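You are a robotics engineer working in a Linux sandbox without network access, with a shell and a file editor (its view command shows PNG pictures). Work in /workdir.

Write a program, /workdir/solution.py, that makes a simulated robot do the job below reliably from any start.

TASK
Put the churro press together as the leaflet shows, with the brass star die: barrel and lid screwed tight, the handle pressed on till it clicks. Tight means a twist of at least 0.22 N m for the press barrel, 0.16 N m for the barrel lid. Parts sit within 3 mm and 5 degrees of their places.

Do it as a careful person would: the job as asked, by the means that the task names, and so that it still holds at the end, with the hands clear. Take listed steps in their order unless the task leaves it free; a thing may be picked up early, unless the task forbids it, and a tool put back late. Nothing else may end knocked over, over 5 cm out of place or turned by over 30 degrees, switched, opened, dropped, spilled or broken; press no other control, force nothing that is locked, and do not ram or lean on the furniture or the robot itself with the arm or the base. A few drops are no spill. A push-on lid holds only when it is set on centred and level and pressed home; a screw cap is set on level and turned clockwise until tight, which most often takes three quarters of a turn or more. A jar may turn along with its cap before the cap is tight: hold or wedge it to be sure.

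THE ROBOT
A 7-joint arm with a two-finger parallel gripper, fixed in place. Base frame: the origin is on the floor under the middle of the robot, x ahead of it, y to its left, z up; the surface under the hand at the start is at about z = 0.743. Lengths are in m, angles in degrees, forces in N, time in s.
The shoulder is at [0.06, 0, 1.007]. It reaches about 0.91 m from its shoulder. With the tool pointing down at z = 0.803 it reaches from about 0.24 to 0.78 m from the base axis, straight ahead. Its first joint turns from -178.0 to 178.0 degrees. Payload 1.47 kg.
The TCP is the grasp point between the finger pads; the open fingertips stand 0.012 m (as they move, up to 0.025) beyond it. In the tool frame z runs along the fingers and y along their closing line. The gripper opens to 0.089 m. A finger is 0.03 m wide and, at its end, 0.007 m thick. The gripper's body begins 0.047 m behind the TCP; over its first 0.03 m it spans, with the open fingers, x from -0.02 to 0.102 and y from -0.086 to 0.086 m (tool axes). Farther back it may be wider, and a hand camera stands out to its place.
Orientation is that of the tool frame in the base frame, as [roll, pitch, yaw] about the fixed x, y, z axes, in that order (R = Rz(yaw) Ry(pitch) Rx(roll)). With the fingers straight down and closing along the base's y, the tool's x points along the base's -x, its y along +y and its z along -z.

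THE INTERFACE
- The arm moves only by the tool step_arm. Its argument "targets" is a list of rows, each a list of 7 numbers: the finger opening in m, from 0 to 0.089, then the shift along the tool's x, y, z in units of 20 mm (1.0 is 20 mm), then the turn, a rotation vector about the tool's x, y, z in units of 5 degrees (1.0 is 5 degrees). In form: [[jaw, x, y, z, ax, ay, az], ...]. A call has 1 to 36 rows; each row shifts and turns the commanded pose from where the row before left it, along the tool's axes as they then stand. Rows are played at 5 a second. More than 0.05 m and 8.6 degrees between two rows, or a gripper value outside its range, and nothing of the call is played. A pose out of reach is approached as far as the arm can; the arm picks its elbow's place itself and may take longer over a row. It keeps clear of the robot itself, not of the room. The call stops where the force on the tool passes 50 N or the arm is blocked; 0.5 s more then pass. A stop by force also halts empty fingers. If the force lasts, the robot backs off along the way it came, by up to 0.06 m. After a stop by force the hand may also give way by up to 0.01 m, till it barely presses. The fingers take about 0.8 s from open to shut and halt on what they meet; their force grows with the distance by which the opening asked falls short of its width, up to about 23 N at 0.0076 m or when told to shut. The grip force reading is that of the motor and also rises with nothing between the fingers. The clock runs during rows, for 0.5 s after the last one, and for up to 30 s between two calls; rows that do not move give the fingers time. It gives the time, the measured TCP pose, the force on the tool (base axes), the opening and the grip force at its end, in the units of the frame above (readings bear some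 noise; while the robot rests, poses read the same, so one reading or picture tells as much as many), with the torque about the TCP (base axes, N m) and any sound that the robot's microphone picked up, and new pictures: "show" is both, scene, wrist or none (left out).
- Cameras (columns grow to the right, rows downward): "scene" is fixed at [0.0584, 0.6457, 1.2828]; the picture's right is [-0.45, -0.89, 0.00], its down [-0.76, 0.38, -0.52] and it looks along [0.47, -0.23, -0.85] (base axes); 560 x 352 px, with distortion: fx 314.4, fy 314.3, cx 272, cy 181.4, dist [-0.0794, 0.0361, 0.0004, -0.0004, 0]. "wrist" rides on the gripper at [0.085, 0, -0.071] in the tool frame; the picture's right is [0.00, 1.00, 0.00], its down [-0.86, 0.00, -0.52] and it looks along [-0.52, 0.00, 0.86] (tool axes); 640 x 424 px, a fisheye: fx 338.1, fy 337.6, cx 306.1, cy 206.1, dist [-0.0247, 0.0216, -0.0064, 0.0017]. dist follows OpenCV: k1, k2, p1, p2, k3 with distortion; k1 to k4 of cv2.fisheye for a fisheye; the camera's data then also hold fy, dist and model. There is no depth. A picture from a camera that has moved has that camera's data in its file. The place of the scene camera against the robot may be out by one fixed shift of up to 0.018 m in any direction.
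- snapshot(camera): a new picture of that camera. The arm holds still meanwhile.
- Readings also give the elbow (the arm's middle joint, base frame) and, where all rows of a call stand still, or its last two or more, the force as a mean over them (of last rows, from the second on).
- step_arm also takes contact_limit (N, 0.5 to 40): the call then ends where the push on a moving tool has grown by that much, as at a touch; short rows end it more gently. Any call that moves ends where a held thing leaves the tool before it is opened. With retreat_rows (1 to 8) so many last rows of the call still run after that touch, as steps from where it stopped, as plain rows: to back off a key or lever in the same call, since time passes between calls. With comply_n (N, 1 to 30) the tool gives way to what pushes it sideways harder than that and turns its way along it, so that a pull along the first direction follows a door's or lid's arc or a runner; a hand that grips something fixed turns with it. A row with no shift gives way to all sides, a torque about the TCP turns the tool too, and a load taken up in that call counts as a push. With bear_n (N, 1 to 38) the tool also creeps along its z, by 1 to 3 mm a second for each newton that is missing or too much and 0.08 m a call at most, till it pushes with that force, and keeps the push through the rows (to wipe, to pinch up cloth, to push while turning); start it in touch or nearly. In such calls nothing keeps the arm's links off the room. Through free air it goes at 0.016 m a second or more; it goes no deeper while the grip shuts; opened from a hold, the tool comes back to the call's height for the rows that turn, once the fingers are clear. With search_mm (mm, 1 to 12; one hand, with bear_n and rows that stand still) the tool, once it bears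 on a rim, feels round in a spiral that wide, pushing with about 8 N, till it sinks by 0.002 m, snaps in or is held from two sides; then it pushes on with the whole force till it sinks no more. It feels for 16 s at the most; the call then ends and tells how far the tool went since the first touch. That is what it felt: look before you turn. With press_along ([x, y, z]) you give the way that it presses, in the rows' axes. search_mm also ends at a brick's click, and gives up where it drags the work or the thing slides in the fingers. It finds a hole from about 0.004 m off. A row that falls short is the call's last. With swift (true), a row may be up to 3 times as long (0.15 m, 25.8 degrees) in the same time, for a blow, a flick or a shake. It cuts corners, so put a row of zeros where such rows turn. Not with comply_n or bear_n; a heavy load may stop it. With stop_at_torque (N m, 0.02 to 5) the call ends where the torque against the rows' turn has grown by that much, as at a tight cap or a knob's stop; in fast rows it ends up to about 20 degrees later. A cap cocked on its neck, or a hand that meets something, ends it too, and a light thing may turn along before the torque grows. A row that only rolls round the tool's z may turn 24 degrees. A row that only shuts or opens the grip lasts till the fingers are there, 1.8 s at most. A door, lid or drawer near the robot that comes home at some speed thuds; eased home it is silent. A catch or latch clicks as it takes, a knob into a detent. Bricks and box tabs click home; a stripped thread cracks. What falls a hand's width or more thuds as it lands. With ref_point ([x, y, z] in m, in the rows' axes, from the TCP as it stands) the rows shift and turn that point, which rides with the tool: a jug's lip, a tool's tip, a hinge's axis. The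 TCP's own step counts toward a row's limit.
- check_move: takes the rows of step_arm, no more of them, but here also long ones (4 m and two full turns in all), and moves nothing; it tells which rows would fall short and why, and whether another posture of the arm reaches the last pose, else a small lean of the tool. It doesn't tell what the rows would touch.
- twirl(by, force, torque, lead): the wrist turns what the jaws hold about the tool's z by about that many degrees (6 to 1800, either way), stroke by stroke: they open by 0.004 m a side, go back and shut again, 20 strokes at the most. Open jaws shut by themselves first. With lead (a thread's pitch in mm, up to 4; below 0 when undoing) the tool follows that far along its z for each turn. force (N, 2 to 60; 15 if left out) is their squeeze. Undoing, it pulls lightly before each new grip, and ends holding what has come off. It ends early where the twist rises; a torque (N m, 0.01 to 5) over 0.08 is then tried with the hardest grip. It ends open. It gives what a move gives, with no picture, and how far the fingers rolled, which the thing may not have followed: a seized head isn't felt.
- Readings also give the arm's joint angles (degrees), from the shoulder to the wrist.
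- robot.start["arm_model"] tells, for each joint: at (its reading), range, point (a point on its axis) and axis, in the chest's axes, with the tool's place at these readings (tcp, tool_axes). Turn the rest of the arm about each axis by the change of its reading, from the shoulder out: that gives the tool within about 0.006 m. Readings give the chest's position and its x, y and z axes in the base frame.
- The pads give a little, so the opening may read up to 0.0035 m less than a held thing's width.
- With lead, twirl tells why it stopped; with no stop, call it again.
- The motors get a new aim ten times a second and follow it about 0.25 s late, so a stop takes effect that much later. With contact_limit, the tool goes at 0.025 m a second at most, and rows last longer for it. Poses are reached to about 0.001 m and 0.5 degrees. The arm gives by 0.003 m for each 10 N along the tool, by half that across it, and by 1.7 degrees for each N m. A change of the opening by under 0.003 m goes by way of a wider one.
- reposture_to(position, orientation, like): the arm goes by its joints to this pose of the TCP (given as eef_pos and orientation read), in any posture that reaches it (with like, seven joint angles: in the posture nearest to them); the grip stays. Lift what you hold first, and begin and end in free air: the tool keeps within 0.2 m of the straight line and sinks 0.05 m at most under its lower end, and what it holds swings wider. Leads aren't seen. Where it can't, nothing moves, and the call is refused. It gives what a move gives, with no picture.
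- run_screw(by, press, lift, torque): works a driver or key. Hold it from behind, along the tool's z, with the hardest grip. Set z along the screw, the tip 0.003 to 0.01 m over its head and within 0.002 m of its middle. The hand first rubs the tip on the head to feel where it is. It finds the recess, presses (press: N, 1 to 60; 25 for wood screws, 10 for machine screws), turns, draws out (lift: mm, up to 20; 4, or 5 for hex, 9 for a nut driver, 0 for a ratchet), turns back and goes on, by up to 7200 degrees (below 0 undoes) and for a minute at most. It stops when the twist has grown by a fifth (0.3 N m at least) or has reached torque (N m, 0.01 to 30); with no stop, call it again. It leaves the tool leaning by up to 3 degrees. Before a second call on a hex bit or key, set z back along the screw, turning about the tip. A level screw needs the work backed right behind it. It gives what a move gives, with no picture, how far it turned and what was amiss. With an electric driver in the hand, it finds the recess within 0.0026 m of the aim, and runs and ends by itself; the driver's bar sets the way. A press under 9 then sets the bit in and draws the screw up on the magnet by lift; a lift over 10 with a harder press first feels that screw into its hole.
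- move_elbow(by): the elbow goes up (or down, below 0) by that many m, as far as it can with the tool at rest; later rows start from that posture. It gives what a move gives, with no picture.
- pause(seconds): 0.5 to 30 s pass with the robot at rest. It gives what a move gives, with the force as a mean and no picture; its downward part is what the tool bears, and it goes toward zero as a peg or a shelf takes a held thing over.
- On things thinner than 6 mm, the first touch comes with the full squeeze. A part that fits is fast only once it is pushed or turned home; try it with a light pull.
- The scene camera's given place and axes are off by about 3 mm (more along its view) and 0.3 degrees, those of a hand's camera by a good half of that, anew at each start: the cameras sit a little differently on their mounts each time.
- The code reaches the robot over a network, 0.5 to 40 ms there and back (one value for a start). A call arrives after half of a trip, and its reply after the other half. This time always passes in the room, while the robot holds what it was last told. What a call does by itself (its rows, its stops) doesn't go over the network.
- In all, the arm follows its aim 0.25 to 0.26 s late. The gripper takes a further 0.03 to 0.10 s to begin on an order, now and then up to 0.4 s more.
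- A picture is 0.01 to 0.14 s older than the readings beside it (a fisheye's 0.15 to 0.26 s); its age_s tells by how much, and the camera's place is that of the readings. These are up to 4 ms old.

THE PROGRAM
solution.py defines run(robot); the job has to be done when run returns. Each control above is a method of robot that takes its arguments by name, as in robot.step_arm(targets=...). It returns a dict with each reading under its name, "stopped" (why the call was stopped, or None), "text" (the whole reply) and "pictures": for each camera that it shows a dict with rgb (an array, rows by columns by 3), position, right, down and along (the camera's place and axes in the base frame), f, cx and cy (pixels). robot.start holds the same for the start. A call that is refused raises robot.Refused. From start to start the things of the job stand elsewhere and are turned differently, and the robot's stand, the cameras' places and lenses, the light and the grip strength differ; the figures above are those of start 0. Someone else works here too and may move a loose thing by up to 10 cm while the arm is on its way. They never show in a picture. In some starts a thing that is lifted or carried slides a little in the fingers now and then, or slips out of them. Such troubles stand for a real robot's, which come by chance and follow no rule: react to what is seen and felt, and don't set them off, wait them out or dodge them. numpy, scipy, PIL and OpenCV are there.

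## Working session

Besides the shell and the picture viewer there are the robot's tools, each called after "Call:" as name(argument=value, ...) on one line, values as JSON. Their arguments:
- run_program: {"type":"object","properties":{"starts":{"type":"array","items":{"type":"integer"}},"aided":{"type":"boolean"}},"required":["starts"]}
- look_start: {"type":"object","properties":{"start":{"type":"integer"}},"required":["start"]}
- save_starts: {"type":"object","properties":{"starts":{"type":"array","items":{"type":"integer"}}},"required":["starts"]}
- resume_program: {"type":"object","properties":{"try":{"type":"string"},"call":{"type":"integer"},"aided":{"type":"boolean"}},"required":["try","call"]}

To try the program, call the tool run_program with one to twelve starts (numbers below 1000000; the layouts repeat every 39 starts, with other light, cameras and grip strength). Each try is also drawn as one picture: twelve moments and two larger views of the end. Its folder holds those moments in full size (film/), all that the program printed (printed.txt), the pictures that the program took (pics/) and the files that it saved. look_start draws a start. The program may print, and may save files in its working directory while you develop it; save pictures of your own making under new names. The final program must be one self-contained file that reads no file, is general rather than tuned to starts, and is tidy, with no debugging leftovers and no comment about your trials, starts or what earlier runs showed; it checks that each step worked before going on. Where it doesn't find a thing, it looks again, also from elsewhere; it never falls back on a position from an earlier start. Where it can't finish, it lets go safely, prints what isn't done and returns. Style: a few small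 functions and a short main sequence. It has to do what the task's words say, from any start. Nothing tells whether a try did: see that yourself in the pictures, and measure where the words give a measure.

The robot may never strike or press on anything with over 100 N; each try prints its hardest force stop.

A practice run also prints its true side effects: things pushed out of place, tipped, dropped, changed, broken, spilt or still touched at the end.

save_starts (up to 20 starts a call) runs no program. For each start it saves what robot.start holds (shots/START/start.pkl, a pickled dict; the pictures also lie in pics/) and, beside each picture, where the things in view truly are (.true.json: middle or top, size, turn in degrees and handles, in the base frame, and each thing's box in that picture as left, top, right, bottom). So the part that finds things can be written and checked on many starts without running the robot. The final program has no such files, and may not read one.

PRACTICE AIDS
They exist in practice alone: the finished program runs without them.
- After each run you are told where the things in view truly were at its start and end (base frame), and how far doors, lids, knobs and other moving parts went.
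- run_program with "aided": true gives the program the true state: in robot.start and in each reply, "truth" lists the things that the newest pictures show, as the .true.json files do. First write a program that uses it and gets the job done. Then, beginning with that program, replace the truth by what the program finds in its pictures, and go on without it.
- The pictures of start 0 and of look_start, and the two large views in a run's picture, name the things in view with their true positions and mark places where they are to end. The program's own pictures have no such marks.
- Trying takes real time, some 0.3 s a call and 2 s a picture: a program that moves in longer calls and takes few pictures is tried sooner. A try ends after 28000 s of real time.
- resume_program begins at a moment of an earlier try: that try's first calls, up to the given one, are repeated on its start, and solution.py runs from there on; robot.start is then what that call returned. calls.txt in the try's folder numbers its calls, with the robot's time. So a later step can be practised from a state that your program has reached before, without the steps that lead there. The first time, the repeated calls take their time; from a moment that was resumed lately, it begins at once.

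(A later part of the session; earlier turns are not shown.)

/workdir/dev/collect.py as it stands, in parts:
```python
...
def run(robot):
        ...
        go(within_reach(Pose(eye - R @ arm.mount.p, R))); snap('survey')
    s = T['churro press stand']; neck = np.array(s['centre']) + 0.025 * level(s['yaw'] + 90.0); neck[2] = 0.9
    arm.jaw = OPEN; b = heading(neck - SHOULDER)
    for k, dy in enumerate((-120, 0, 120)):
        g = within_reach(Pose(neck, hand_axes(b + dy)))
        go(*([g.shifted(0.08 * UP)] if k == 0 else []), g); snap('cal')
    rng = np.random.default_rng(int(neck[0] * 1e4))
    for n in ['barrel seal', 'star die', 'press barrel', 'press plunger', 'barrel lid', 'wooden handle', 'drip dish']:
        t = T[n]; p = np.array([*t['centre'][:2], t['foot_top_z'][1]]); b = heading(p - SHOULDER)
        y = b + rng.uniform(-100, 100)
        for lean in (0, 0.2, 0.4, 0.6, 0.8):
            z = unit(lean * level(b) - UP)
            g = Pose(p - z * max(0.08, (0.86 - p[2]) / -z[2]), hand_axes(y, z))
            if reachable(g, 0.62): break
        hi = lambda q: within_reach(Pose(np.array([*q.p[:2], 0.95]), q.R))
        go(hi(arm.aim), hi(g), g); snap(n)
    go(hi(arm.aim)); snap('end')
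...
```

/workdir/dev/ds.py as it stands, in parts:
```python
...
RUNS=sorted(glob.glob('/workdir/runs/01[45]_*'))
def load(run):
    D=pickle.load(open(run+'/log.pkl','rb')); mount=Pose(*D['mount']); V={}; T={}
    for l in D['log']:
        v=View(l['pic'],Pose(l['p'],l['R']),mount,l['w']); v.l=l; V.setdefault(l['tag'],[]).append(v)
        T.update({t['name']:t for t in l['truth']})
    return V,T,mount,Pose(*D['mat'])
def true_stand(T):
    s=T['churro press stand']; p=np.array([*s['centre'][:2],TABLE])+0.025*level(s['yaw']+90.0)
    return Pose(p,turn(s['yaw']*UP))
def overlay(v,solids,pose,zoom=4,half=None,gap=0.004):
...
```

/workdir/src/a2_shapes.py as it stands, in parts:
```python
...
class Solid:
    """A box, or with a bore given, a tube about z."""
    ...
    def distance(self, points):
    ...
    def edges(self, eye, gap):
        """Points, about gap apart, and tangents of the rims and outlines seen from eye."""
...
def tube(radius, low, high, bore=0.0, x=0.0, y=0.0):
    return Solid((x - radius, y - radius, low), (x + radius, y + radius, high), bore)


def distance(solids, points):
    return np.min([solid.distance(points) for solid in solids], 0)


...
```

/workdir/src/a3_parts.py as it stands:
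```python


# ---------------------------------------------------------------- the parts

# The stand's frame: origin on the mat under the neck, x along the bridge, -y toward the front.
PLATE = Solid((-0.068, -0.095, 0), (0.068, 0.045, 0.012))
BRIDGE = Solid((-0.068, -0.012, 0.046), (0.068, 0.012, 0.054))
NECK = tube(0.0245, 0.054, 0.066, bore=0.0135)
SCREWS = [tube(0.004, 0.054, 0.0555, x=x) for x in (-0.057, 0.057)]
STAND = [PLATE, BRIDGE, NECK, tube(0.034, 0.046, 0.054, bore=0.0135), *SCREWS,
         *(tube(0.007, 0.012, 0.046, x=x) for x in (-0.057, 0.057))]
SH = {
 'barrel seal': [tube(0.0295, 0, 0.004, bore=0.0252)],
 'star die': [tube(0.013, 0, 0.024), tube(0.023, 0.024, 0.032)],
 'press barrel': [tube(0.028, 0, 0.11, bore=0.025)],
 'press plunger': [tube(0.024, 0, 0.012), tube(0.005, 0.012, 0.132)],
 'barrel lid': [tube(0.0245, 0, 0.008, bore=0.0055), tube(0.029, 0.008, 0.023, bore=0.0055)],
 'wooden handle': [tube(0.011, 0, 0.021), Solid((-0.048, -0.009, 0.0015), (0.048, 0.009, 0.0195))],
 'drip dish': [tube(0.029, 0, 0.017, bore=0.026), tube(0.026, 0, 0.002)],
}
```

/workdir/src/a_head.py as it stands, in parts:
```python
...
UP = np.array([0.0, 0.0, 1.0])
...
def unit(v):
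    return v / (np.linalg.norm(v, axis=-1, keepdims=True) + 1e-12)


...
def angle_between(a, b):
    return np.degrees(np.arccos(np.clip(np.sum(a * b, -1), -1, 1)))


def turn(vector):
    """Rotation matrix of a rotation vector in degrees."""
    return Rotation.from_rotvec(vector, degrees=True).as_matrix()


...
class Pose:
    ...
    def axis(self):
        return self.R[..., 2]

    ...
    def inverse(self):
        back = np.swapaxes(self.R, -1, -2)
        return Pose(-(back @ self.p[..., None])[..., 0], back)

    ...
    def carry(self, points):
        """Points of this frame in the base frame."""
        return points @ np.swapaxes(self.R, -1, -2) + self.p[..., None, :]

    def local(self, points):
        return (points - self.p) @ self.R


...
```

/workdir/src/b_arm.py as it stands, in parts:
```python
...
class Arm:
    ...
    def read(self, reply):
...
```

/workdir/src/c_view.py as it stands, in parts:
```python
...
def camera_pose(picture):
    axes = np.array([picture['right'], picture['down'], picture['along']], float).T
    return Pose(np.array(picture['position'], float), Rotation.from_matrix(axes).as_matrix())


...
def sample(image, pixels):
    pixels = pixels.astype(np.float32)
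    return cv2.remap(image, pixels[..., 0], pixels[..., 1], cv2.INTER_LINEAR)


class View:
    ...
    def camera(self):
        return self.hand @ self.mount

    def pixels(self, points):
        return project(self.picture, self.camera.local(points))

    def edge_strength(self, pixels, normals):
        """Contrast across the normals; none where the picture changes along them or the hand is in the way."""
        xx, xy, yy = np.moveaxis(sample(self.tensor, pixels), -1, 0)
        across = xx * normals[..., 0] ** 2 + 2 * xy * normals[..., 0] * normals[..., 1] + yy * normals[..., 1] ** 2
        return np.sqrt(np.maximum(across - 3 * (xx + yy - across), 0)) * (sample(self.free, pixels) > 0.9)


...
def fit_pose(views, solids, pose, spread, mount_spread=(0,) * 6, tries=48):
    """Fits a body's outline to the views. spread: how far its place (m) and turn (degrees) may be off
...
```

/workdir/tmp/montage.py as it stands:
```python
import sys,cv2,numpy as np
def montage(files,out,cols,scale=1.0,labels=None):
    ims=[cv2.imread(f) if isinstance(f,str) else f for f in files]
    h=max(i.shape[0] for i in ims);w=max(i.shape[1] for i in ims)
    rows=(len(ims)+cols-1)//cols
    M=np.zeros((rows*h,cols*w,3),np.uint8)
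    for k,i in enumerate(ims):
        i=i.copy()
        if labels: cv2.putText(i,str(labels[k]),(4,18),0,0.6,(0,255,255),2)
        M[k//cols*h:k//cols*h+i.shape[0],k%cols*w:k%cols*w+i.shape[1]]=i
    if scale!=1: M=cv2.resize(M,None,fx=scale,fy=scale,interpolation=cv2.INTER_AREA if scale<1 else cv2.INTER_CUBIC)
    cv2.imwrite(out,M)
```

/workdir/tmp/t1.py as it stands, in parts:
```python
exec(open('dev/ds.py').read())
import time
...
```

View /workdir/tmp/m1.png

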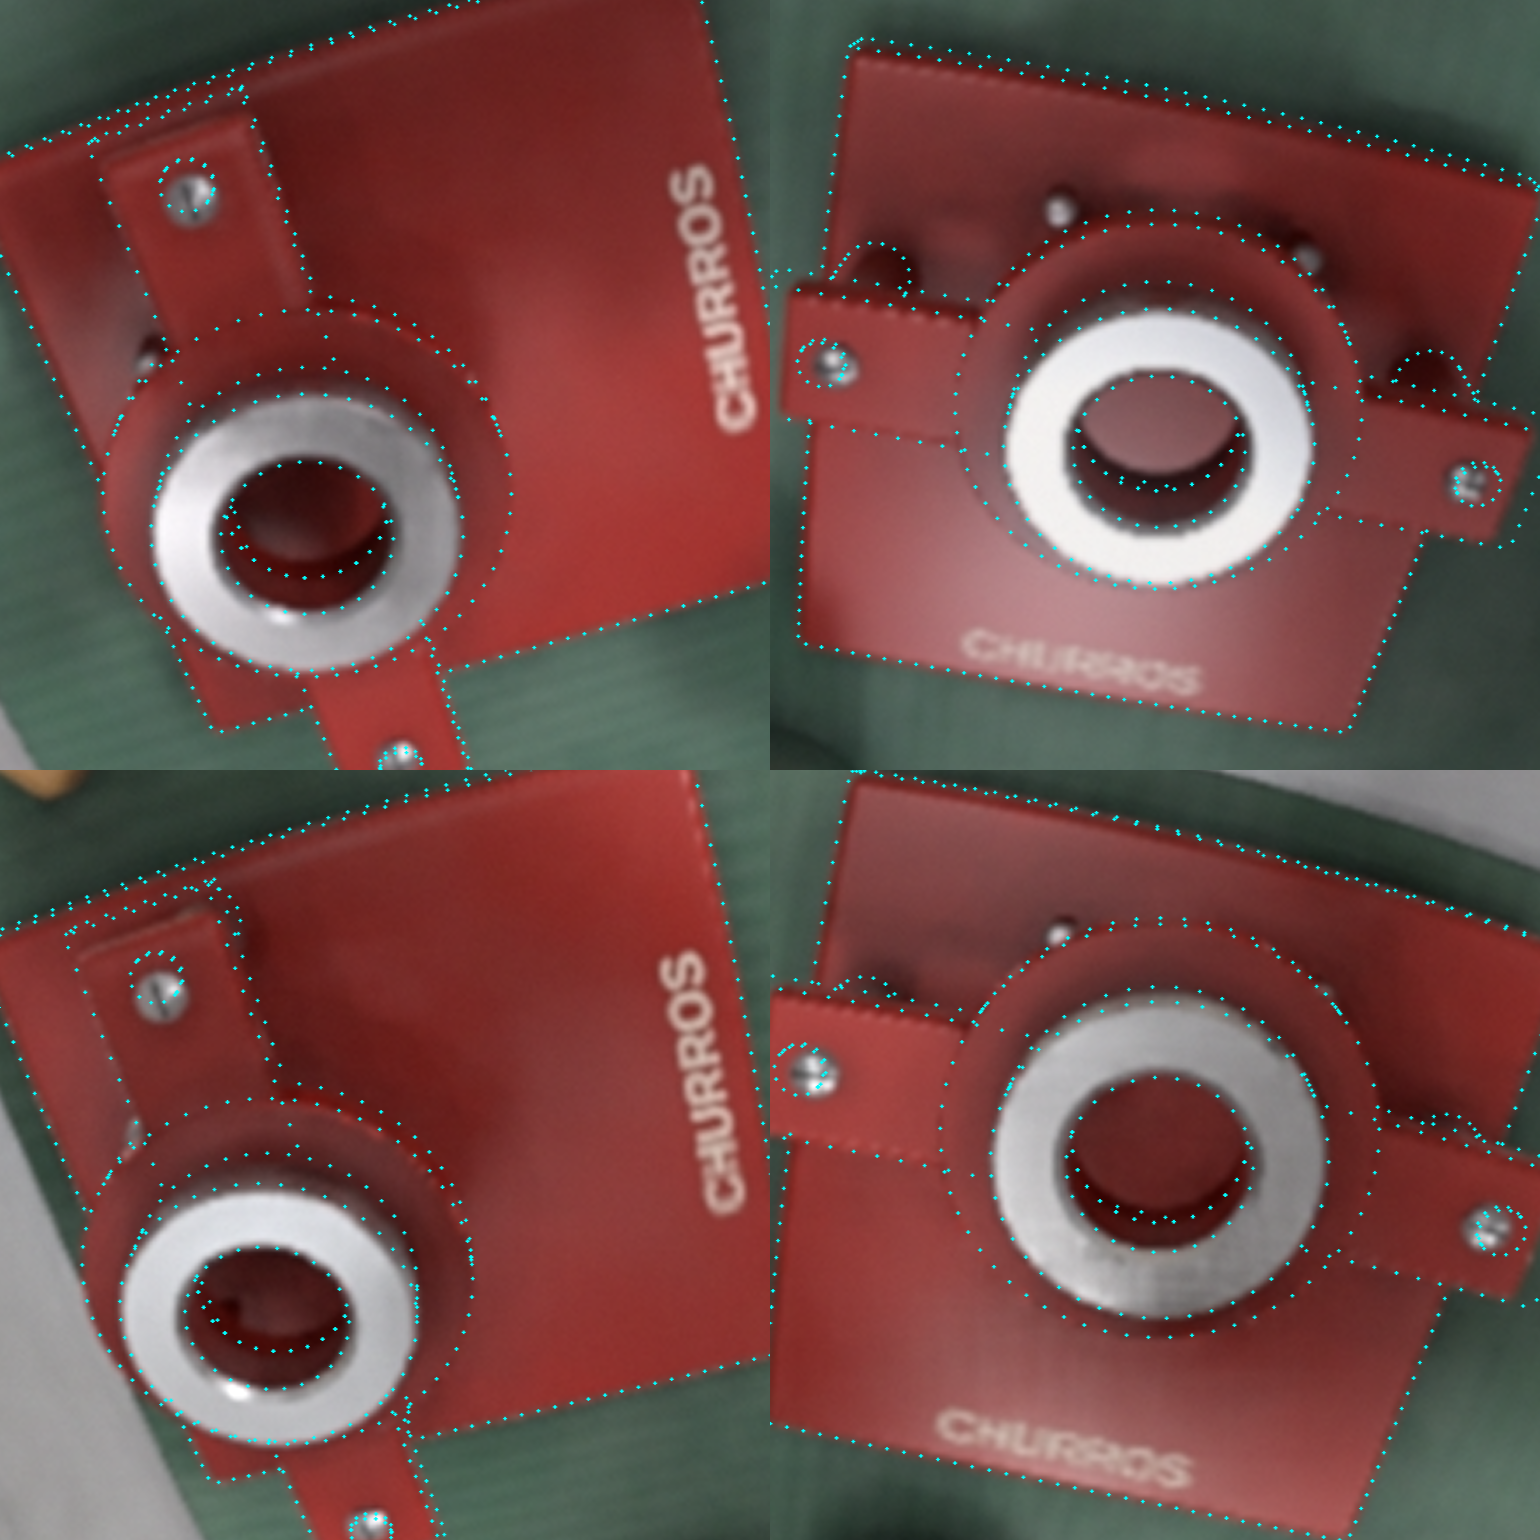

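View /workdir/tmp/m2.png

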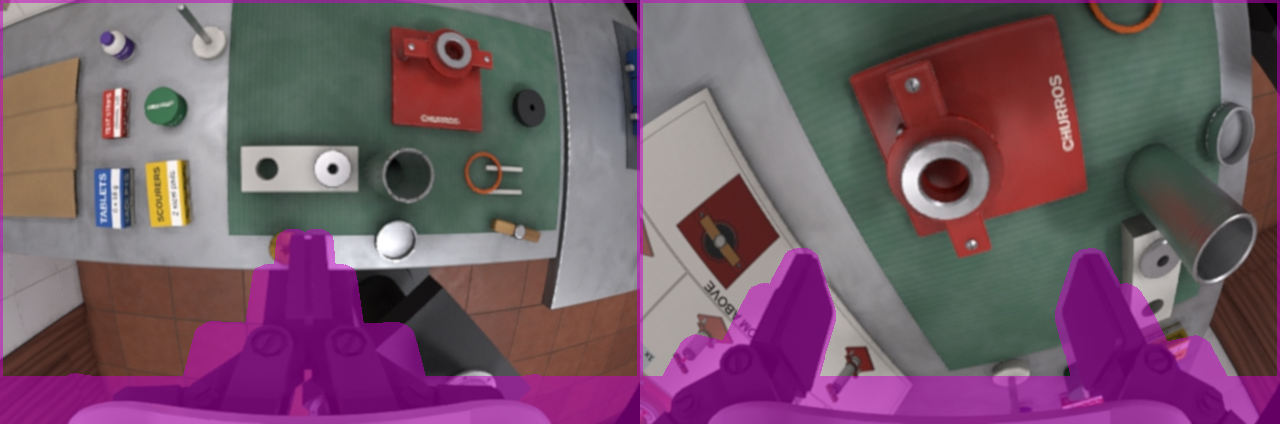

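```bash
cd /workdir; cat >> dev/ds.py <<'E'
def use_given(V,m):
    for vs in V.values():
        for v in vs: v.hand=camera_pose(v.picture)@m.inverse()
def edge_report(items,span=0.004,minn=60):
    """items: (view, solids, pose). Hough over the two offsets of each edge."""
    acc={}; d=np.arange(-span,span+1e-9,0.0002); D1,D2=np.meshgrid(d,d,indexing='ij')
    for v,solids,pose in items:
        eye=pose.local(v.camera.p)
        for si,s in enumerate(solids):
            P,Tn=s.edges(eye,0.003)
            rays=P[:,None]+unit(eye-P)[:,None]*np.geomspace(0.0004,0.13,40)[:,None]
            ok=distance(solids,rays).min(1)>-0.0001; P,Tn=P[ok],Tn[ok]
            if not len(P): continue
            W=pose.carry(P); u=v.pixels(W); n=unit(v.pixels(W+1e-5*Tn@pose.R.T)-u)[:,::-1]*[1,-1]
            G=np.stack([((v.pixels(W+e)-u)*n).sum(-1) for e in 1e-5*np.eye(3)],-1)/1e-5@pose.R
            st=np.arange(-16,16.01,0.25); S=v.edge_strength(u[:,None]+st[:,None]*n[:,None],n[:,None])
            pk=np.zeros_like(S); c=(S[:,1:-1]>S[:,:-2])&(S[:,1:-1]>=S[:,2:]); pk[:,1:-1]=c*S[:,1:-1]**2/(S[:,1:-1]**2+25)
            pk=ndimage.gaussian_filter1d(pk,2.0,axis=1)*5.0
            fr=sample(v.free,u[None])[0]>.9
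            for p,t,g,row in zip(P[fr],Tn[fr],G[fr],pk[fr]):
                q=p-s.centre
                if s.bore is not None:
                    e1=unit(q*[1,1,0])
                    if abs(t[2])>.9: key=(si,'side',round(np.hypot(*q[:2]),4),0); e2=0*UP
                    else: key=(si,'ring',round(np.hypot(*q[:2]),4),round(p[2],4)); e2=UP
                else:
                    k=int(np.argmax(abs(t)))
                    if k==2: continue
                    j=1-k; e1=np.eye(3)[j]*np.sign(q[j]); e2=UP; key=(si,'xy'[j],round(abs(p[j]) if abs(s.centre[j])<1e-6 else p[j],4),round(p[2],4))
                a=acc.setdefault(key,[0,0]); a[0]=a[0]+np.interp(D1*(g@e1)+D2*(g@e2),st,row); a[1]+=1
    for key,(A,n) in sorted(acc.items()):
        if n<minn: continue
        A=A/n; Z=A-2e3*D2**2; i,j=np.unravel_index(Z.argmax(),A.shape); c=len(d)//2; i0=A[:,c].argmax()
        print('  ',*key,'n',n,'now %.2f'%A[c,c],'| out %+.1f up %+.1f -> %.2f'%(d[i]*1e3,d[j]*1e3,A[i,j]),'| out only %+.1f -> %.2f'%(d[i0]*1e3,A[i0,c]))
E
cat > tmp/t2.py <<'E'
exec(open('dev/ds.py').read())
for given in (1,0):
  items=[];Q=[];M=[]
  for run in RUNS[::1]:
    V,T,m,mat=load(run); s0=true_stand(T); R0=m.R.copy(); p0=m.p.copy()
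    if given: use_given(V,m)
    vs=V['cal']+V['survey']
    s,q=fit_pose(vs,STAND,s0,(.002,.002,.0003,0,0,1),(.002,.002,.002,.25,.25,.25),tries=16); Q.append(q); M.append([*(m.p-p0)*1e3,*Rotation.from_matrix(m.R@R0.T).as_rotvec(degrees=True)])
    items+=[(v,STAND,s) for v in V['cal']+V['survey'][2:3]]
  print('given',given,np.mean(Q),np.mean(M,0),np.std(M,0))
  if given: edge_report(items)
E
python3 - <<'E'
import re
s=open('/workdir/src/a3_parts.py').read()
s=s.replace("(-0.068, -0.012, 0.046), (0.068, 0.012, 0.054)","(-0.065, -0.012, 0.046), (0.065, 0.012, 0.054)").replace('0.057','0.055').replace("NECK = tube(0.0245, 0.054, 0.066, bore=0.0135)","NECK = tube(0.024, 0.054, 0.066, bore=0.0145)")
open('/workdir/src/a3_parts.py','w').write(s)
E
python3 tmp/t2.py
```

```text
given 1 0.4737180255178348 [ 0.1781  0.2546 -1.9151 -0.0261 -0.1282 -0.0473] [1.0453 1.0793 1.9137 0.1151 0.1262 0.0864]
   0 x 0.068 0.0 n 1335 now 0.71 | out +0.0 up +0.0 -> 0.71 | out only +0.0 -> 0.71
   0 x 0.068 0.012 n 5698 now 0.47 | out +0.4 up -1.6 -> 0.62 | out only -0.2 -> 0.49
   0 y -0.095 0.0 n 184 now 0.74 | out +0.0 up +0.0 -> 0.74 | out only +0.0 -> 0.74
   0 y -0.095 0.012 n 3192 now 0.62 | out +0.2 up -0.8 -> 0.66 | out only +0.0 -> 0.62
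   0 y 0.045 0.0 n 874 now 0.33 | out -0.2 up +3.4 -> 0.55 | out only -0.6 -> 0.46
   0 y 0.045 0.012 n 2792 now 0.47 | out +0.4 up -2.0 -> 0.57 | out only -0.2 -> 0.50
   1 x 0.065 0.046 n 271 now 0.17 | out -2.4 up +2.4 -> 0.40 | out only -2.6 -> 0.38
   1 x 0.065 0.054 n 1296 now 0.17 | out -0.8 up -0.6 -> 0.55 | out only -1.0 -> 0.53
   1 y 0.012 0.046 n 1511 now 0.17 | out -0.4 up +1.4 -> 0.36 | out only -0.8 -> 0.34
   1 y 0.012 0.054 n 4613 now 0.23 | out -0.4 up -0.4 -> 0.27 | out only -0.4 -> 0.27
   2 ring 0.0145 0.054 n 1317 now 0.24 | out -0.2 up -0.8 -> 0.41 | out only -0.6 -> 0.40
   2 ring 0.0145 0.066 n 2580 now 0.36 | out -0.6 up -1.8 -> 0.60 | out only -1.2 -> 0.40
   2 ring 0.024 0.054 n 1760 now 0.31 | out -0.2 up +0.4 -> 0.35 | out only -0.4 -> 0.35
   2 ring 0.024 0.066 n 4012 now 0.60 | out +0.0 up +0.6 -> 0.69 | out only +0.2 -> 0.62
   2 side 0.024 0 n 720 now 0.56 | out +0.2 up +0.0 -> 0.56 | out only +0.2 -> 0.56
   3 ring 0.0135 0.054 n 1442 now 0.31 | out +0.2 up +0.4 -> 0.41 | out only +0.4 -> 0.41
   3 ring 0.034 0.046 n 1720 now 0.25 | out -1.0 up +3.4 -> 0.40 | out only -1.6 -> 0.33
   3 ring 0.034 0.054 n 5518 now 0.30 | out +0.2 up +0.0 -> 0.31 | out only +0.2 -> 0.31
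   3 side 0.034 0 n 334 now 0.31 | out +0.0 up +0.0 -> 0.31 | out only +0.0 -> 0.31
   4 ring 0.004 0.054 n 583 now 0.39 | out -0.2 up +0.4 -> 0.43 | out only -0.4 -> 0.43
   4 ring 0.004 0.0555 n 1008 now 0.43 | out +0.0 up -0.6 -> 0.47 | out only -0.2 -> 0.44
   4 side 0.004 0 n 144 now 0.44 | out -0.2 up +0.0 -> 0.46 | out only -0.2 -> 0.46
   5 ring 0.004 0.054 n 597 now 0.39 | out -0.4 up +0.4 -> 0.52 | out only -0.6 -> 0.51
   5 ring 0.004 0.0555 n 1008 now 0.45 | out +0.0 up -0.6 -> 0.47 | out only +0.0 -> 0.45
   5 side 0.004 0 n 144 now 0.50 | out -0.2 up +0.0 -> 0.54 | out only -0.2 -> 0.54
   6 ring 0.007 0.012 n 400 now 0.29 | out -0.4 up -1.4 -> 0.31 | out only +0.0 -> 0.29
   6 side 0.007 0 n 150 now 0.27 | out -0.2 up +0.0 -> 0.30 | out only -0.2 -> 0.30
   7 ring 0.007 0.012 n 382 now 0.29 | out -0.2 up -1.0 -> 0.31 | out only +0.0 -> 0.29
   7 side 0.007 0 n 182 now 0.24 | out -0.4 up +0.0 -> 0.27 | out only -0.4 -> 0.27
given 0 0.4744055085248254 [ 0.4024  0.2252 -1.9376 -0.0545 -0.163  -0.0379] [1.1534 1.6115 1.9023 0.1297 0.1381 0.0962]
```

```bash
cd /workdir; python3 - <<'E'
s=open('/workdir/src/a3_parts.py').read()
s=s.replace("(-0.065, -0.012, 0.046), (0.065, 0.012, 0.054)","(-0.064, -0.0116, 0.048), (0.064, 0.0116, 0.054)").replace("NECK = tube(0.024, 0.054, 0.066, bore=0.0145)","NECK = tube(0.024, 0.054, 0.066, bore=0.0137)").replace("0.045, 0.012))","0.045, 0.010))").replace("tube(0.034, 0.046, 0.054, bore=0.0135)","tube(0.034, 0.048, 0.054, bore=0.0137)").replace("tube(0.007, 0.012, 0.046","tube(0.0068, 0.010, 0.048").replace("tube(0.004, 0.054, 0.0555","tube(0.0038, 0.054, 0.055")
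open('/workdir/src/a3_parts.py','w').write(s)
E
sed -i 's/if given: edge_report(items)/if given: edge_report(items,minn=800)/' tmp/t2.py; python3 tmp/t2.py
```

```text
given 1 0.5191802763412754 [-0.6116  0.2762 -1.347  -0.0264 -0.0215 -0.0347] [1.0145 1.0914 1.8738 0.1093 0.1197 0.0851]
   0 x 0.068 0.0 n 1335 now 0.61 | out -0.2 up +1.8 -> 0.69 | out only -0.2 -> 0.68
   0 x 0.068 0.01 n 5792 now 0.64 | out +0.2 up +0.0 -> 0.64 | out only +0.2 -> 0.64
   0 y -0.095 0.01 n 3188 now 0.67 | out +0.0 up +0.4 -> 0.69 | out only +0.0 -> 0.67
   0 y 0.045 0.0 n 874 now 0.25 | out -0.2 up +4.0 -> 0.54 | out only -1.0 -> 0.44
   0 y 0.045 0.01 n 2756 now 0.59 | out +0.2 up -0.4 -> 0.61 | out only +0.2 -> 0.60
   1 x 0.064 0.054 n 1152 now 0.38 | out +0.0 up -1.2 -> 0.59 | out only -0.4 -> 0.51
   1 y 0.0116 0.048 n 1522 now 0.36 | out +0.0 up -0.4 -> 0.37 | out only +0.2 -> 0.37
   1 y 0.0116 0.054 n 4373 now 0.27 | out +0.0 up -0.4 -> 0.28 | out only +0.0 -> 0.27
   2 ring 0.0137 0.054 n 1228 now 0.41 | out +0.4 up -0.8 -> 0.42 | out only +0.0 -> 0.41
   2 ring 0.0137 0.066 n 2437 now 0.29 | out +0.0 up -1.8 -> 0.62 | out only +0.8 -> 0.40
   2 ring 0.024 0.054 n 1758 now 0.29 | out -0.4 up +0.0 -> 0.36 | out only -0.4 -> 0.36
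   2 ring 0.024 0.066 n 4011 now 0.67 | out +0.0 up +0.2 -> 0.68 | out only +0.0 -> 0.67
   3 ring 0.0137 0.054 n 1228 now 0.41 | out +0.4 up -0.8 -> 0.42 | out only +0.0 -> 0.41
   3 ring 0.034 0.048 n 1729 now 0.23 | out -1.0 up +1.8 -> 0.42 | out only -1.4 -> 0.39
   3 ring 0.034 0.054 n 5518 now 0.31 | out +0.0 up -0.4 -> 0.32 | out only +0.0 -> 0.31
   4 ring 0.0038 0.055 n 936 now 0.38 | out +0.2 up -0.8 -> 0.43 | out only +0.0 -> 0.38
   5 ring 0.0038 0.055 n 936 now 0.38 | out +0.2 up -0.6 -> 0.42 | out only +0.2 -> 0.39
given 0 0.5181432095635219 [-0.3569  0.2603 -1.3934 -0.0525 -0.0597 -0.0277] [1.1012 1.6303 1.8276 0.1238 0.1329 0.0945]
```

```bash
cd /workdir; python3 - <<'E'
s=open('/workdir/src/a3_parts.py').read()
s=s.replace("NECK = tube(0.024, 0.054, 0.066, bore=0.0137)","NECK = tube(0.024, 0.054, 0.066, bore=0.0147)").replace("tube(0.034, 0.048, 0.054, bore=0.0137)","tube(0.034, 0.049, 0.0537, bore=0.0137), tube(0.0147, 0.054, 0.0643, bore=0.0137)").replace("(-0.064, -0.0116, 0.048), (0.064, 0.0116, 0.054)","(-0.064, -0.0116, 0.048), (0.064, 0.0116, 0.0535)").replace("tube(0.0038, 0.054, 0.055","tube(0.0039, 0.0535, 0.0545").replace("(-0.068, -0.095, 0)","(-0.068, -0.095, 0.002)")
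open('/workdir/src/a3_parts.py','w').write(s)
E
cat >> dev/ds.py <<'E'
def load_cal(run):
    V,T,m,mat=load(run); f='/workdir/tmp/cal_'+os.path.basename(run)+'.pkl'
    if not os.path.exists(f):
        s,q=fit_pose(V['cal']+V['survey'],STAND,true_stand(T),(.002,.002,.0002,0,0,1),(.002,.002,.002,.15,.15,.15),tries=16)
        pickle.dump((m.p,m.R,s.p,s.R),open(f,'wb'))
    m.p,m.R,sp,sR=pickle.load(open(f,'rb'))
    return V,T,m,mat,Pose(sp,sR)
E
cat > tmp/t3.py <<'E'
exec(open('dev/ds.py').read())
items={n:[] for n in SH}; ims={n:[] for n in SH}; res={n:[] for n in SH}
for run in RUNS:
    V,T,m,mat,st=load_cal(run)
    for n,sol in SH.items():
        t=T[n]; h=t['size'][2]
        if t['tilt']>30: continue
        p0=Pose(np.array(t['centre'])-h/2*UP,turn(t['yaw']*UP))
        vs=V[n]+V['survey']
        p,q=fit_pose(vs,sol,p0,(.002,.002,.001,5,5,3 if 'handle' in n else 0),tries=32)
        c=p.p+p.axis*h/2; res[n].append([*(c-t['centre'])*1e3,angle_between(p.axis,UP)-t['tilt'],q])
        items[n]+=[(v,sol,p) for v in V[n]*3+V['survey']]
        if len(ims[n])<3: ims[n].append(overlay(V[n][0],sol,p))
for n in SH:
    r=np.array(res[n]); print(n,'mean',r.mean(0).round(2),'std',r.std(0).round(2),'max',abs(r).max(0).round(1),'minq %.2f'%r[:,4].min()); edge_report(items[n],minn=300)
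montage([ims[n][k] for k in range(2) for n in SH],'tmp/m1.png',5,0.85)
E
rm -f tmp/cal_*; python3 tmp/t3.py
```

```text
barrel seal mean [-0.23 -0.16  0.28  0.3   0.65] std [0.28 0.27 0.35 1.19 0.05] max [0.6 0.7 0.9 2.3 0.7] minq 0.53
   0 ring 0.0252 0.0 n 4400 now 0.44 | out -0.6 up +4.0 -> 0.59 | out only +0.0 -> 0.44
   0 ring 0.0252 0.004 n 7397 now 0.47 | out -0.4 up -0.4 -> 0.58 | out only -0.4 -> 0.57
   0 ring 0.0295 0.0 n 3807 now 0.47 | out +0.0 up +3.0 -> 0.68 | out only -0.4 -> 0.51
   0 ring 0.0295 0.004 n 8537 now 0.67 | out +0.2 up -0.4 -> 0.69 | out only +0.2 -> 0.67
   0 side 0.0295 0 n 507 now 0.75 | out +0.0 up +0.0 -> 0.75 | out only +0.0 -> 0.75
star die mean [-0.01  0.27 -1.15  0.09  0.53] std [0.49 0.43 0.31 2.39 0.06] max [0.9 1.1 1.8 6.3 0.6] minq 0.44
   0 ring 0.013 0.0 n 927 now 0.20 | out -1.0 up +2.0 -> 0.40 | out only -2.0 -> 0.37
   1 ring 0.023 0.024 n 2956 now 0.18 | out -1.6 up +4.0 -> 0.44 | out only -3.0 -> 0.31
   1 ring 0.023 0.032 n 6179 now 0.60 | out +0.0 up -0.2 -> 0.60 | out only +0.0 -> 0.60
   1 side 0.023 0 n 690 now 0.56 | out -0.2 up +0.0 -> 0.57 | out only -0.2 -> 0.57
press barrel mean [ 0.02  0.07 -0.29  0.16  0.51] std [0.39 0.41 0.5  0.2  0.04] max [0.8 0.8 1.2 0.6 0.6] minq 0.44
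   0 ring 0.025 0.0 n 2194 now 0.32 | out +0.2 up +0.0 -> 0.32 | out only +0.2 -> 0.32
   0 ring 0.025 0.11 n 7722 now 0.43 | out -0.4 up -0.8 -> 0.58 | out only -0.6 -> 0.54
   0 ring 0.028 0.0 n 3923 now 0.39 | out +0.2 up +1.0 -> 0.39 | out only +0.0 -> 0.39
   0 ring 0.028 0.11 n 8490 now 0.53 | out -3.4 up -0.8 -> 0.58 | out only -3.6 -> 0.54
   0 side 0.028 0 n 9968 now 0.35 | out +0.0 up +0.0 -> 0.35 | out only +0.0 -> 0.35
press plunger mean [-0.16  0.16  1.91  0.25  0.63] std [0.31 0.39 0.57 0.42 0.03] max [0.7 0.7 2.6 1.  0.7] minq 0.56
   0 ring 0.024 0.0 n 3428 now 0.42 | out -0.2 up +0.4 -> 0.43 | out only -0.2 -> 0.43
   0 ring 0.024 0.012 n 6873 now 0.60 | out +0.0 up +0.6 -> 0.61 | out only +0.0 -> 0.60
   0 side 0.024 0 n 1321 now 0.66 | out +0.0 up +0.0 -> 0.66 | out only +0.0 -> 0.66
   1 ring 0.005 0.012 n 1173 now 0.48 | out -0.2 up +1.8 -> 0.67 | out only -0.4 -> 0.59
   1 ring 0.005 0.132 n 1953 now 0.24 | out -1.2 up -2.4 -> 0.34 | out only -2.0 -> 0.25
   1 side 0.005 0 n 10632 now 0.60 | out -0.2 up +0.0 -> 0.61 | out only -0.2 -> 0.61
barrel lid mean [-0.05  0.02  0.34  2.08  0.56] std [0.3  0.37 0.28 0.49 0.05] max [0.6 0.7 1.1 3.1 0.6] minq 0.48
   0 ring 0.0055 0.008 n 638 now 0.13 | out -3.8 up +1.2 -> 0.15 | out only -3.2 -> 0.15
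   0 ring 0.0245 0.0 n 500 now 0.36 | out +0.0 up +2.4 -> 0.69 | out only -1.4 -> 0.65
   1 ring 0.0055 0.008 n 638 now 0.13 | out -3.8 up +1.2 -> 0.15 | out only -3.2 -> 0.15
   1 ring 0.0055 0.023 n 2300 now 0.57 | out -0.4 up +0.0 -> 0.67 | out only -0.4 -> 0.67
   1 ring 0.029 0.008 n 3996 now 0.47 | out +0.0 up +1.6 -> 0.61 | out only -0.4 -> 0.57
   1 ring 0.029 0.023 n 8944 now 0.51 | out -0.2 up -0.2 -> 0.53 | out only -0.2 -> 0.53
   1 side 0.029 0 n 1613 now 0.39 | out +0.2 up +0.0 -> 0.40 | out only +0.2 -> 0.40
wooden handle mean [-0.09  0.12 -1.59  3.21  0.44] std [0.81 0.71 0.68 1.5  0.04] max [1.7 1.6 2.8 7.4 0.5] minq 0.38
   0 ring 0.011 0.0 n 803 now 0.16 | out -2.0 up +0.4 -> 0.27 | out only -2.2 -> 0.27
   0 ring 0.011 0.021 n 3785 now 0.39 | out -1.4 up +1.6 -> 0.50 | out only -1.4 -> 0.45
   0 side 0.011 0 n 923 now 0.31 | out -1.4 up +0.0 -> 0.34 | out only -1.4 -> 0.34
   1 x 0.048 0.0015 n 514 now 0.21 | out -1.4 up +0.4 -> 0.27 | out only -1.4 -> 0.27
   1 x 0.048 0.0195 n 1591 now 0.40 | out -0.2 up -0.4 -> 0.45 | out only -0.4 -> 0.44
   1 y 0.009 0.0015 n 3321 now 0.23 | out -0.4 up -0.8 -> 0.24 | out only -0.2 -> 0.24
   1 y 0.009 0.0195 n 7366 now 0.49 | out -0.2 up +0.0 -> 0.50 | out only -0.2 -> 0.50
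drip dish mean [-0.16 -0.01 -0.1   0.58  0.55] std [0.39 0.34 0.33 1.   0.04] max [1.  0.7 0.8 1.6 0.6] minq 0.47
   0 ring 0.026 0.017 n 7613 now 0.51 | out +3.0 up +0.0 -> 0.59 | out only +3.0 -> 0.59
   0 ring 0.029 0.0 n 3743 now 0.32 | out +0.2 up +1.2 -> 0.33 | out only +0.0 -> 0.32
   0 ring 0.029 0.017 n 8382 now 0.60 | out +0.0 up +0.0 -> 0.60 | out only +0.0 -> 0.60
   0 side 0.029 0 n 1492 now 0.47 | out -0.4 up +0.0 -> 0.51 | out only -0.4 -> 0.51
   1 ring 0.026 0.002 n 4051 now 0.29 | out +0.4 up +0.4 -> 0.36 | out only +0.6 -> 0.36
```

View /workdir/tmp/m1.png

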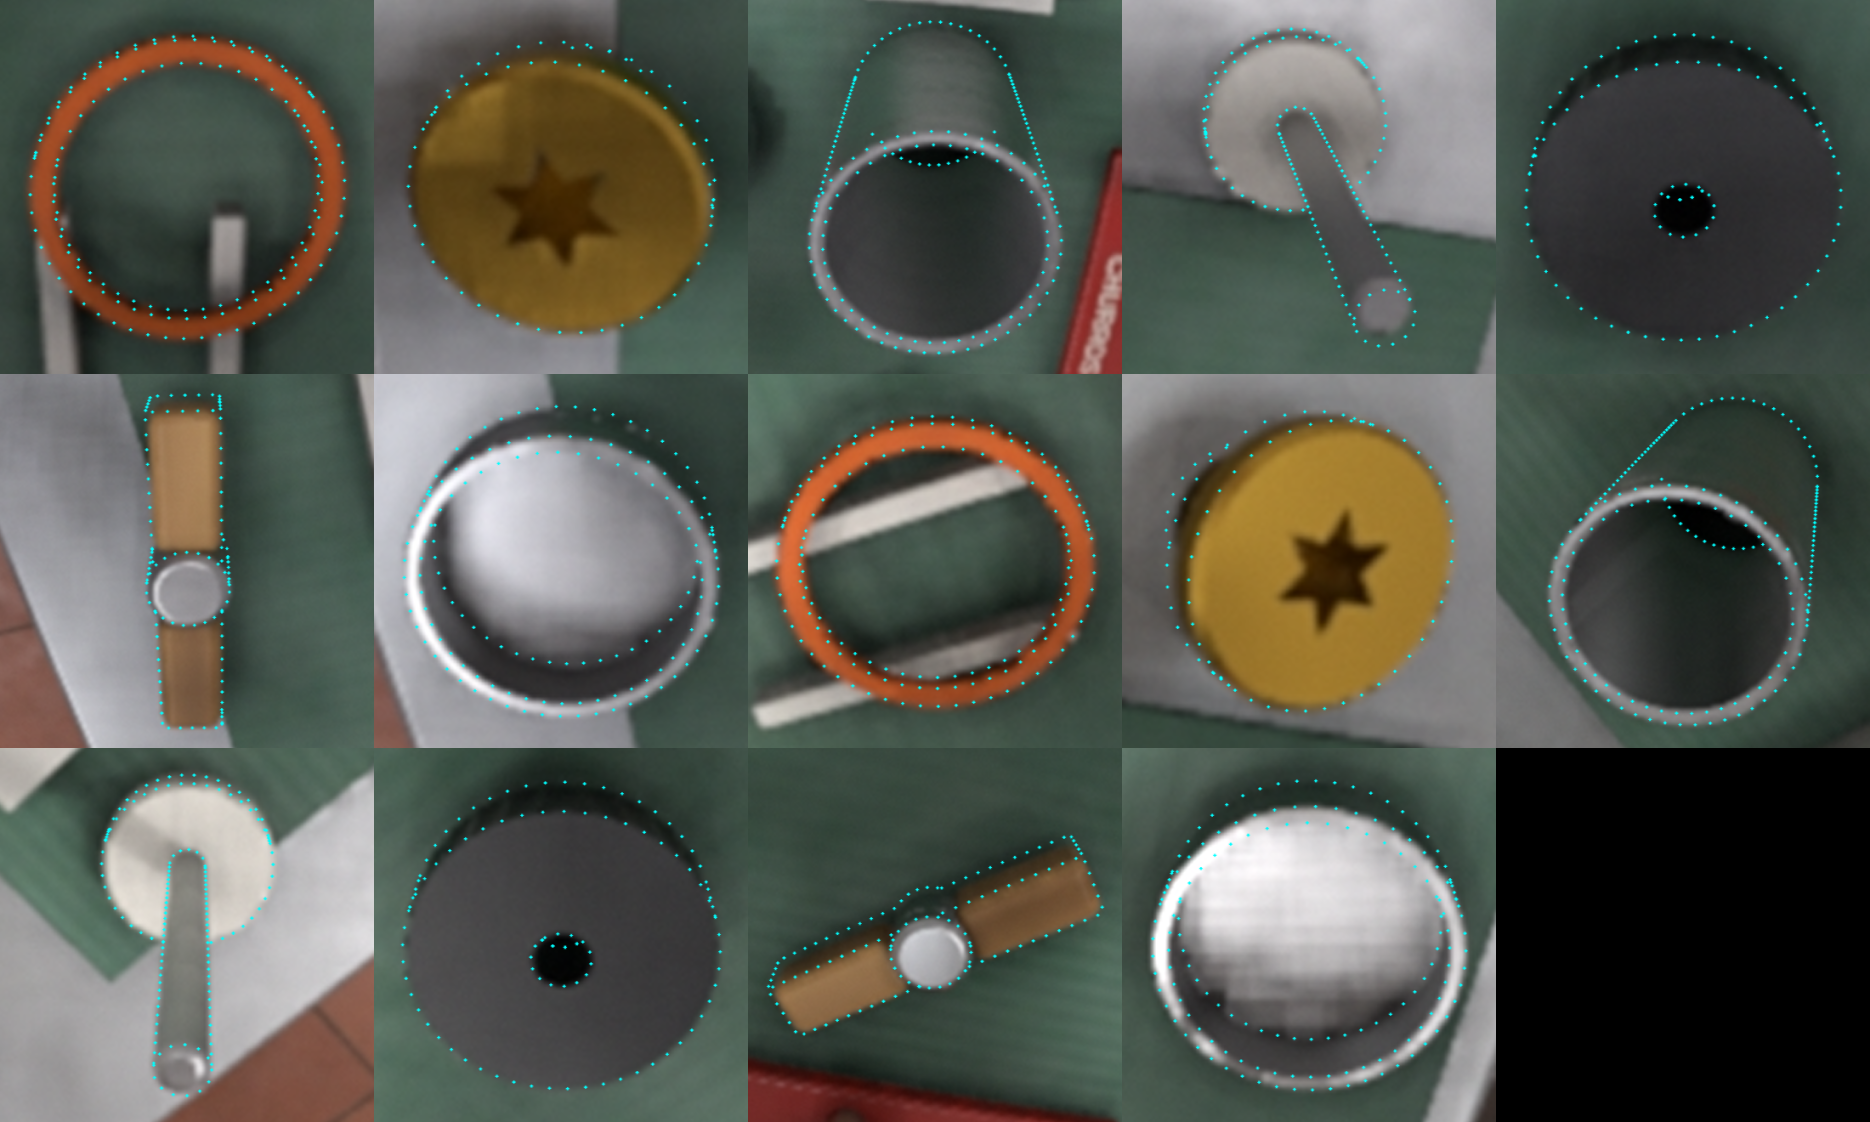

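```bash
cd /workdir; python3 - <<'E'
s=open('/workdir/src/a3_parts.py').read()
s=s[:s.index('SH = {')]+'''SH = {
 'barrel seal': [tube(0.0295, 0.0005, 0.0037, bore=0.0249)],
 'star die': [tube(0.0125, 0, 0.025), tube(0.0228, 0.025, 0.031)],
 'press barrel': [tube(0.028, 0, 0.1096, bore=0.0247)],
 'press plunger': [tube(0.024, 0.001, 0.014), tube(0.0049, 0.014, 0.131)],
 'barrel lid': [tube(0.024, 0, 0.01), tube(0.0289, 0.01, 0.023, bore=0.0052)],
 'wooden handle': [tube(0.0105, 0, 0.021), Solid((-0.0475, -0.0088, 0.002), (0.0475, 0.0088, 0.017))],
 'drip dish': [tube(0.029, 0, 0.017, bore=0.026), tube(0.026, 0, 0.003)],
}
'''
open('/workdir/src/a3_parts.py','w').write(s)
E
cat > tmp/t4.py <<'E'
exec(open('dev/ds.py').read())
items={n:[] for n in SH}; res={n:[] for n in SH}
for run in RUNS:
    V,T,m,mat,st=load_cal(run)
    for n,sol in SH.items():
        t=T[n]; h=t['size'][2]
        if t['tilt']>0 or t['foot_top_z'][0]<0.7425: continue
        p0=Pose(np.array([*t['centre'][:2],t['foot_top_z'][0]]),turn(t['yaw']*UP))
        vs=V[n]+V['survey']
        p,q=fit_pose(vs,sol,p0,(.001,.001,0,0,0,1 if 'handle' in n else 0),tries=8)
        items[n]+=[(v,sol,p) for v in V[n]*3+V['survey']+V['cal']]
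        p2,q2=fit_pose(vs,sol,p,(.001,.001,.002,5,5,1 if 'handle' in n else 0),tries=16)
        p3,q3=fit_pose(V[n],sol,p,(.003,.003,.003,5,5,2 if 'handle' in n else 0),tries=32)
        v=V[n][0]; mid=lambda a:a.p+a.axis*h*0.7
        res[n].append([(mid(p2)-mid(p))[2]*1e3,angle_between(p2.axis,UP),*(mid(p3)-mid(p))@v.hand.R*1e3,*(p3.axis@v.hand.R-UP@v.hand.R)[:2]*57.3,q3])
for n in SH:
    r=np.array(res[n]); print(n,len(r),'mean',r.mean(0).round(2),'std',r.std(0).round(2)); edge_report(items[n],span=0.0024,minn=800)
E
python3 tmp/t4.py
```

```text
barrel seal 11 mean [ 0.64  0.81 -0.02 -0.05  0.01 -0.02  0.08  0.72] std [0.25 0.28 0.18 0.07 0.3  0.33 0.36 0.04]
   0 ring 0.0249 0.0005 n 3431 now 0.45 | out +0.0 up +2.4 -> 0.57 | out only +0.0 -> 0.45
   0 ring 0.0249 0.0037 n 5761 now 0.60 | out -0.2 up +0.2 -> 0.61 | out only -0.2 -> 0.60
   0 ring 0.0295 0.0005 n 3020 now 0.43 | out -0.2 up +2.4 -> 0.60 | out only -0.4 -> 0.48
   0 ring 0.0295 0.0037 n 6611 now 0.65 | out +0.0 up +0.2 -> 0.66 | out only +0.0 -> 0.65
star die 9 mean [ 0.05  1.37 -0.92 -0.12  0.95 -1.17  0.7   0.7 ] std [0.34 0.6  1.46 0.13 1.97 2.22 0.85 0.07]
   1 ring 0.0228 0.025 n 2036 now 0.25 | out -1.2 up +2.4 -> 0.47 | out only -2.0 -> 0.41
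   1 ring 0.0228 0.031 n 4227 now 0.58 | out +0.0 up +0.0 -> 0.58 | out only +0.0 -> 0.58
press barrel 16 mean [-0.1   0.19 -0.11 -0.03  0.34  0.07  0.08  0.51] std [0.37 0.1  0.29 0.19 0.65 0.24 0.26 0.05]
   0 ring 0.0247 0.0 n 2060 now 0.28 | out +0.2 up +0.6 -> 0.32 | out only +0.4 -> 0.32
   0 ring 0.0247 0.1096 n 7399 now 0.51 | out -0.2 up -0.6 -> 0.61 | out only -0.4 -> 0.58
   0 ring 0.028 0.0 n 4478 now 0.36 | out +0.2 up +1.0 -> 0.38 | out only +0.0 -> 0.36
   0 ring 0.028 0.1096 n 8291 now 0.51 | out +0.2 up +0.4 -> 0.54 | out only +0.2 -> 0.52
   0 side 0.028 0 n 10701 now 0.33 | out +0.0 up +0.0 -> 0.33 | out only +0.0 -> 0.33
press plunger 13 mean [1.07 0.29 0.   0.22 0.1  0.16 0.11 0.68] std [0.33 0.19 0.6  0.26 0.58 0.28 0.17 0.03]
   0 ring 0.024 0.001 n 3229 now 0.34 | out -0.2 up +1.6 -> 0.48 | out only -0.6 -> 0.42
   0 ring 0.024 0.014 n 6331 now 0.58 | out +0.0 up +0.8 -> 0.62 | out only +0.2 -> 0.58
   0 side 0.024 0 n 1225 now 0.70 | out +0.0 up +0.0 -> 0.70 | out only +0.0 -> 0.70
   1 ring 0.0049 0.014 n 1075 now 0.43 | out +0.0 up +2.4 -> 0.65 | out only -0.4 -> 0.51
   1 ring 0.0049 0.131 n 1625 now 0.37 | out -0.4 up -0.6 -> 0.41 | out only -0.8 -> 0.40
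   1 side 0.0049 0 n 9113 now 0.59 | out +0.0 up +0.0 -> 0.59 | out only +0.0 -> 0.59
barrel lid 18 mean [-0.01  1.7  -0.02 -0.    0.17 -1.4   0.3   0.63] std [0.25 0.49 0.28 0.12 0.48 0.32 0.5  0.07]
   0 ring 0.024 0.0 n 1274 now 0.35 | out +0.4 up +2.4 -> 0.59 | out only -1.2 -> 0.49
   1 ring 0.0052 0.023 n 2659 now 0.65 | out -0.2 up +0.6 -> 0.69 | out only +0.0 -> 0.65
   1 ring 0.0289 0.01 n 5098 now 0.58 | out +0.0 up +0.0 -> 0.58 | out only +0.0 -> 0.58
   1 ring 0.0289 0.023 n 10936 now 0.48 | out -0.4 up +0.2 -> 0.57 | out only -0.4 -> 0.56
   1 side 0.0289 0 n 1661 now 0.38 | out +0.2 up +0.0 -> 0.40 | out only +0.2 -> 0.40
wooden handle 16 mean [-0.8   2.31 -0.7   0.05  2.44  2.66  0.09  0.53] std [0.53 1.33 0.96 0.64 1.47 1.57 1.8  0.05]
   0 ring 0.0105 0.0 n 913 now 0.34 | out +0.2 up +0.2 -> 0.35 | out only +0.2 -> 0.34
   0 ring 0.0105 0.021 n 4041 now 0.34 | out -1.0 up -0.4 -> 0.52 | out only -1.2 -> 0.52
   0 side 0.0105 0 n 1121 now 0.33 | out -0.8 up +0.0 -> 0.34 | out only -0.8 -> 0.34
   1 x 0.0475 0.017 n 1736 now 0.50 | out +0.0 up +0.0 -> 0.50 | out only +0.0 -> 0.50
   1 y 0.0088 0.002 n 3829 now 0.29 | out -0.8 up -0.4 -> 0.33 | out only -0.6 -> 0.33
   1 y 0.0088 0.017 n 7876 now 0.50 | out -0.2 up -0.4 -> 0.53 | out only -0.2 -> 0.52
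drip dish 12 mean [-0.49  1.04 -0.29  0.04  0.6   1.04  0.07  0.67] std [0.34 0.25 0.22 0.06 0.43 0.48 0.47 0.06]
   0 ring 0.026 0.017 n 6422 now 0.49 | out +0.0 up +0.0 -> 0.49 | out only +0.0 -> 0.49
   0 ring 0.029 0.0 n 3228 now 0.31 | out -0.2 up -0.2 -> 0.32 | out only -0.2 -> 0.32
   0 ring 0.029 0.017 n 7038 now 0.63 | out +0.0 up +0.0 -> 0.63 | out only +0.0 -> 0.63
   0 side 0.029 0 n 1259 now 0.49 | out -0.4 up +0.0 -> 0.53 | out only -0.4 -> 0.53
   1 ring 0.026 0.003 n 3388 now 0.28 | out +0.0 up +0.6 -> 0.29 | out only +0.2 -> 0.29
```

```bash
cd /workdir; python3 - <<'E'
s=open('/workdir/src/a3_parts.py').read()
s=s[:s.index('SH = {')]+'''SH = {
 'barrel seal': [tube(0.0295, 0.0008, 0.0039, bore=0.0248)],
 'star die': [tube(0.0125, 0, 0.025), tube(0.0228, 0.025, 0.031)],
 'press barrel': [tube(0.028, 0.0005, 0.1096, bore=0.0245)],
 'press plunger': [tube(0.024, 0.002, 0.015), tube(0.0049, 0.015, 0.1305)],
 'barrel lid': [tube(0.024, 0.001, 0.01), tube(0.0287, 0.01, 0.0232, bore=0.0051)],
 'wooden handle': [tube(0.0098, 0, 0.0207), Solid((-0.0475, -0.0086, 0.002), (0.0475, 0.0086, 0.0167))],
 'drip dish': [tube(0.029, 0, 0.017, bore=0.026), tube(0.026, 0, 0.0035)],
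}
'''
open('/workdir/src/a3_parts.py','w').write(s)
E
cat > tmp/t5.py <<'E'
exec(open('dev/ds.py').read())
ims=[]
def crop(v,p,h=0.036):
    u=v.pixels(np.array(p)); k=338*h/np.linalg.norm(v.camera.p-p); z=220/k
    return cv2.warpAffine(v.picture['rgb'][:,:,::-1].copy(),np.array([[z,0,220-u[0]*z],[0,z,220-u[1]*z]]),(440,440),flags=cv2.INTER_CUBIC)
for r in ('014_start4','014_start6','015_start48','015_start50'):
    V,T,m,mat,st=load_cal('/workdir/runs/'+r); c=T['star die']['centre']; print(T['star die']['tilt'])
    ims.append(crop(V['star die'][0],c))
    o=[v for vs in V.values() for v in vs if v is not V['star die'][0] and sample(v.free,v.pixels(np.array(c))[None,None])[0,0]>.9]
    o.sort(key=lambda v:np.linalg.norm(v.camera.p-c)); ims.append(crop(o[0],c))
montage(ims,'tmp/m1.png',4,0.9)
E
python3 tmp/t5.py
```

```text
66
66
9
0
```

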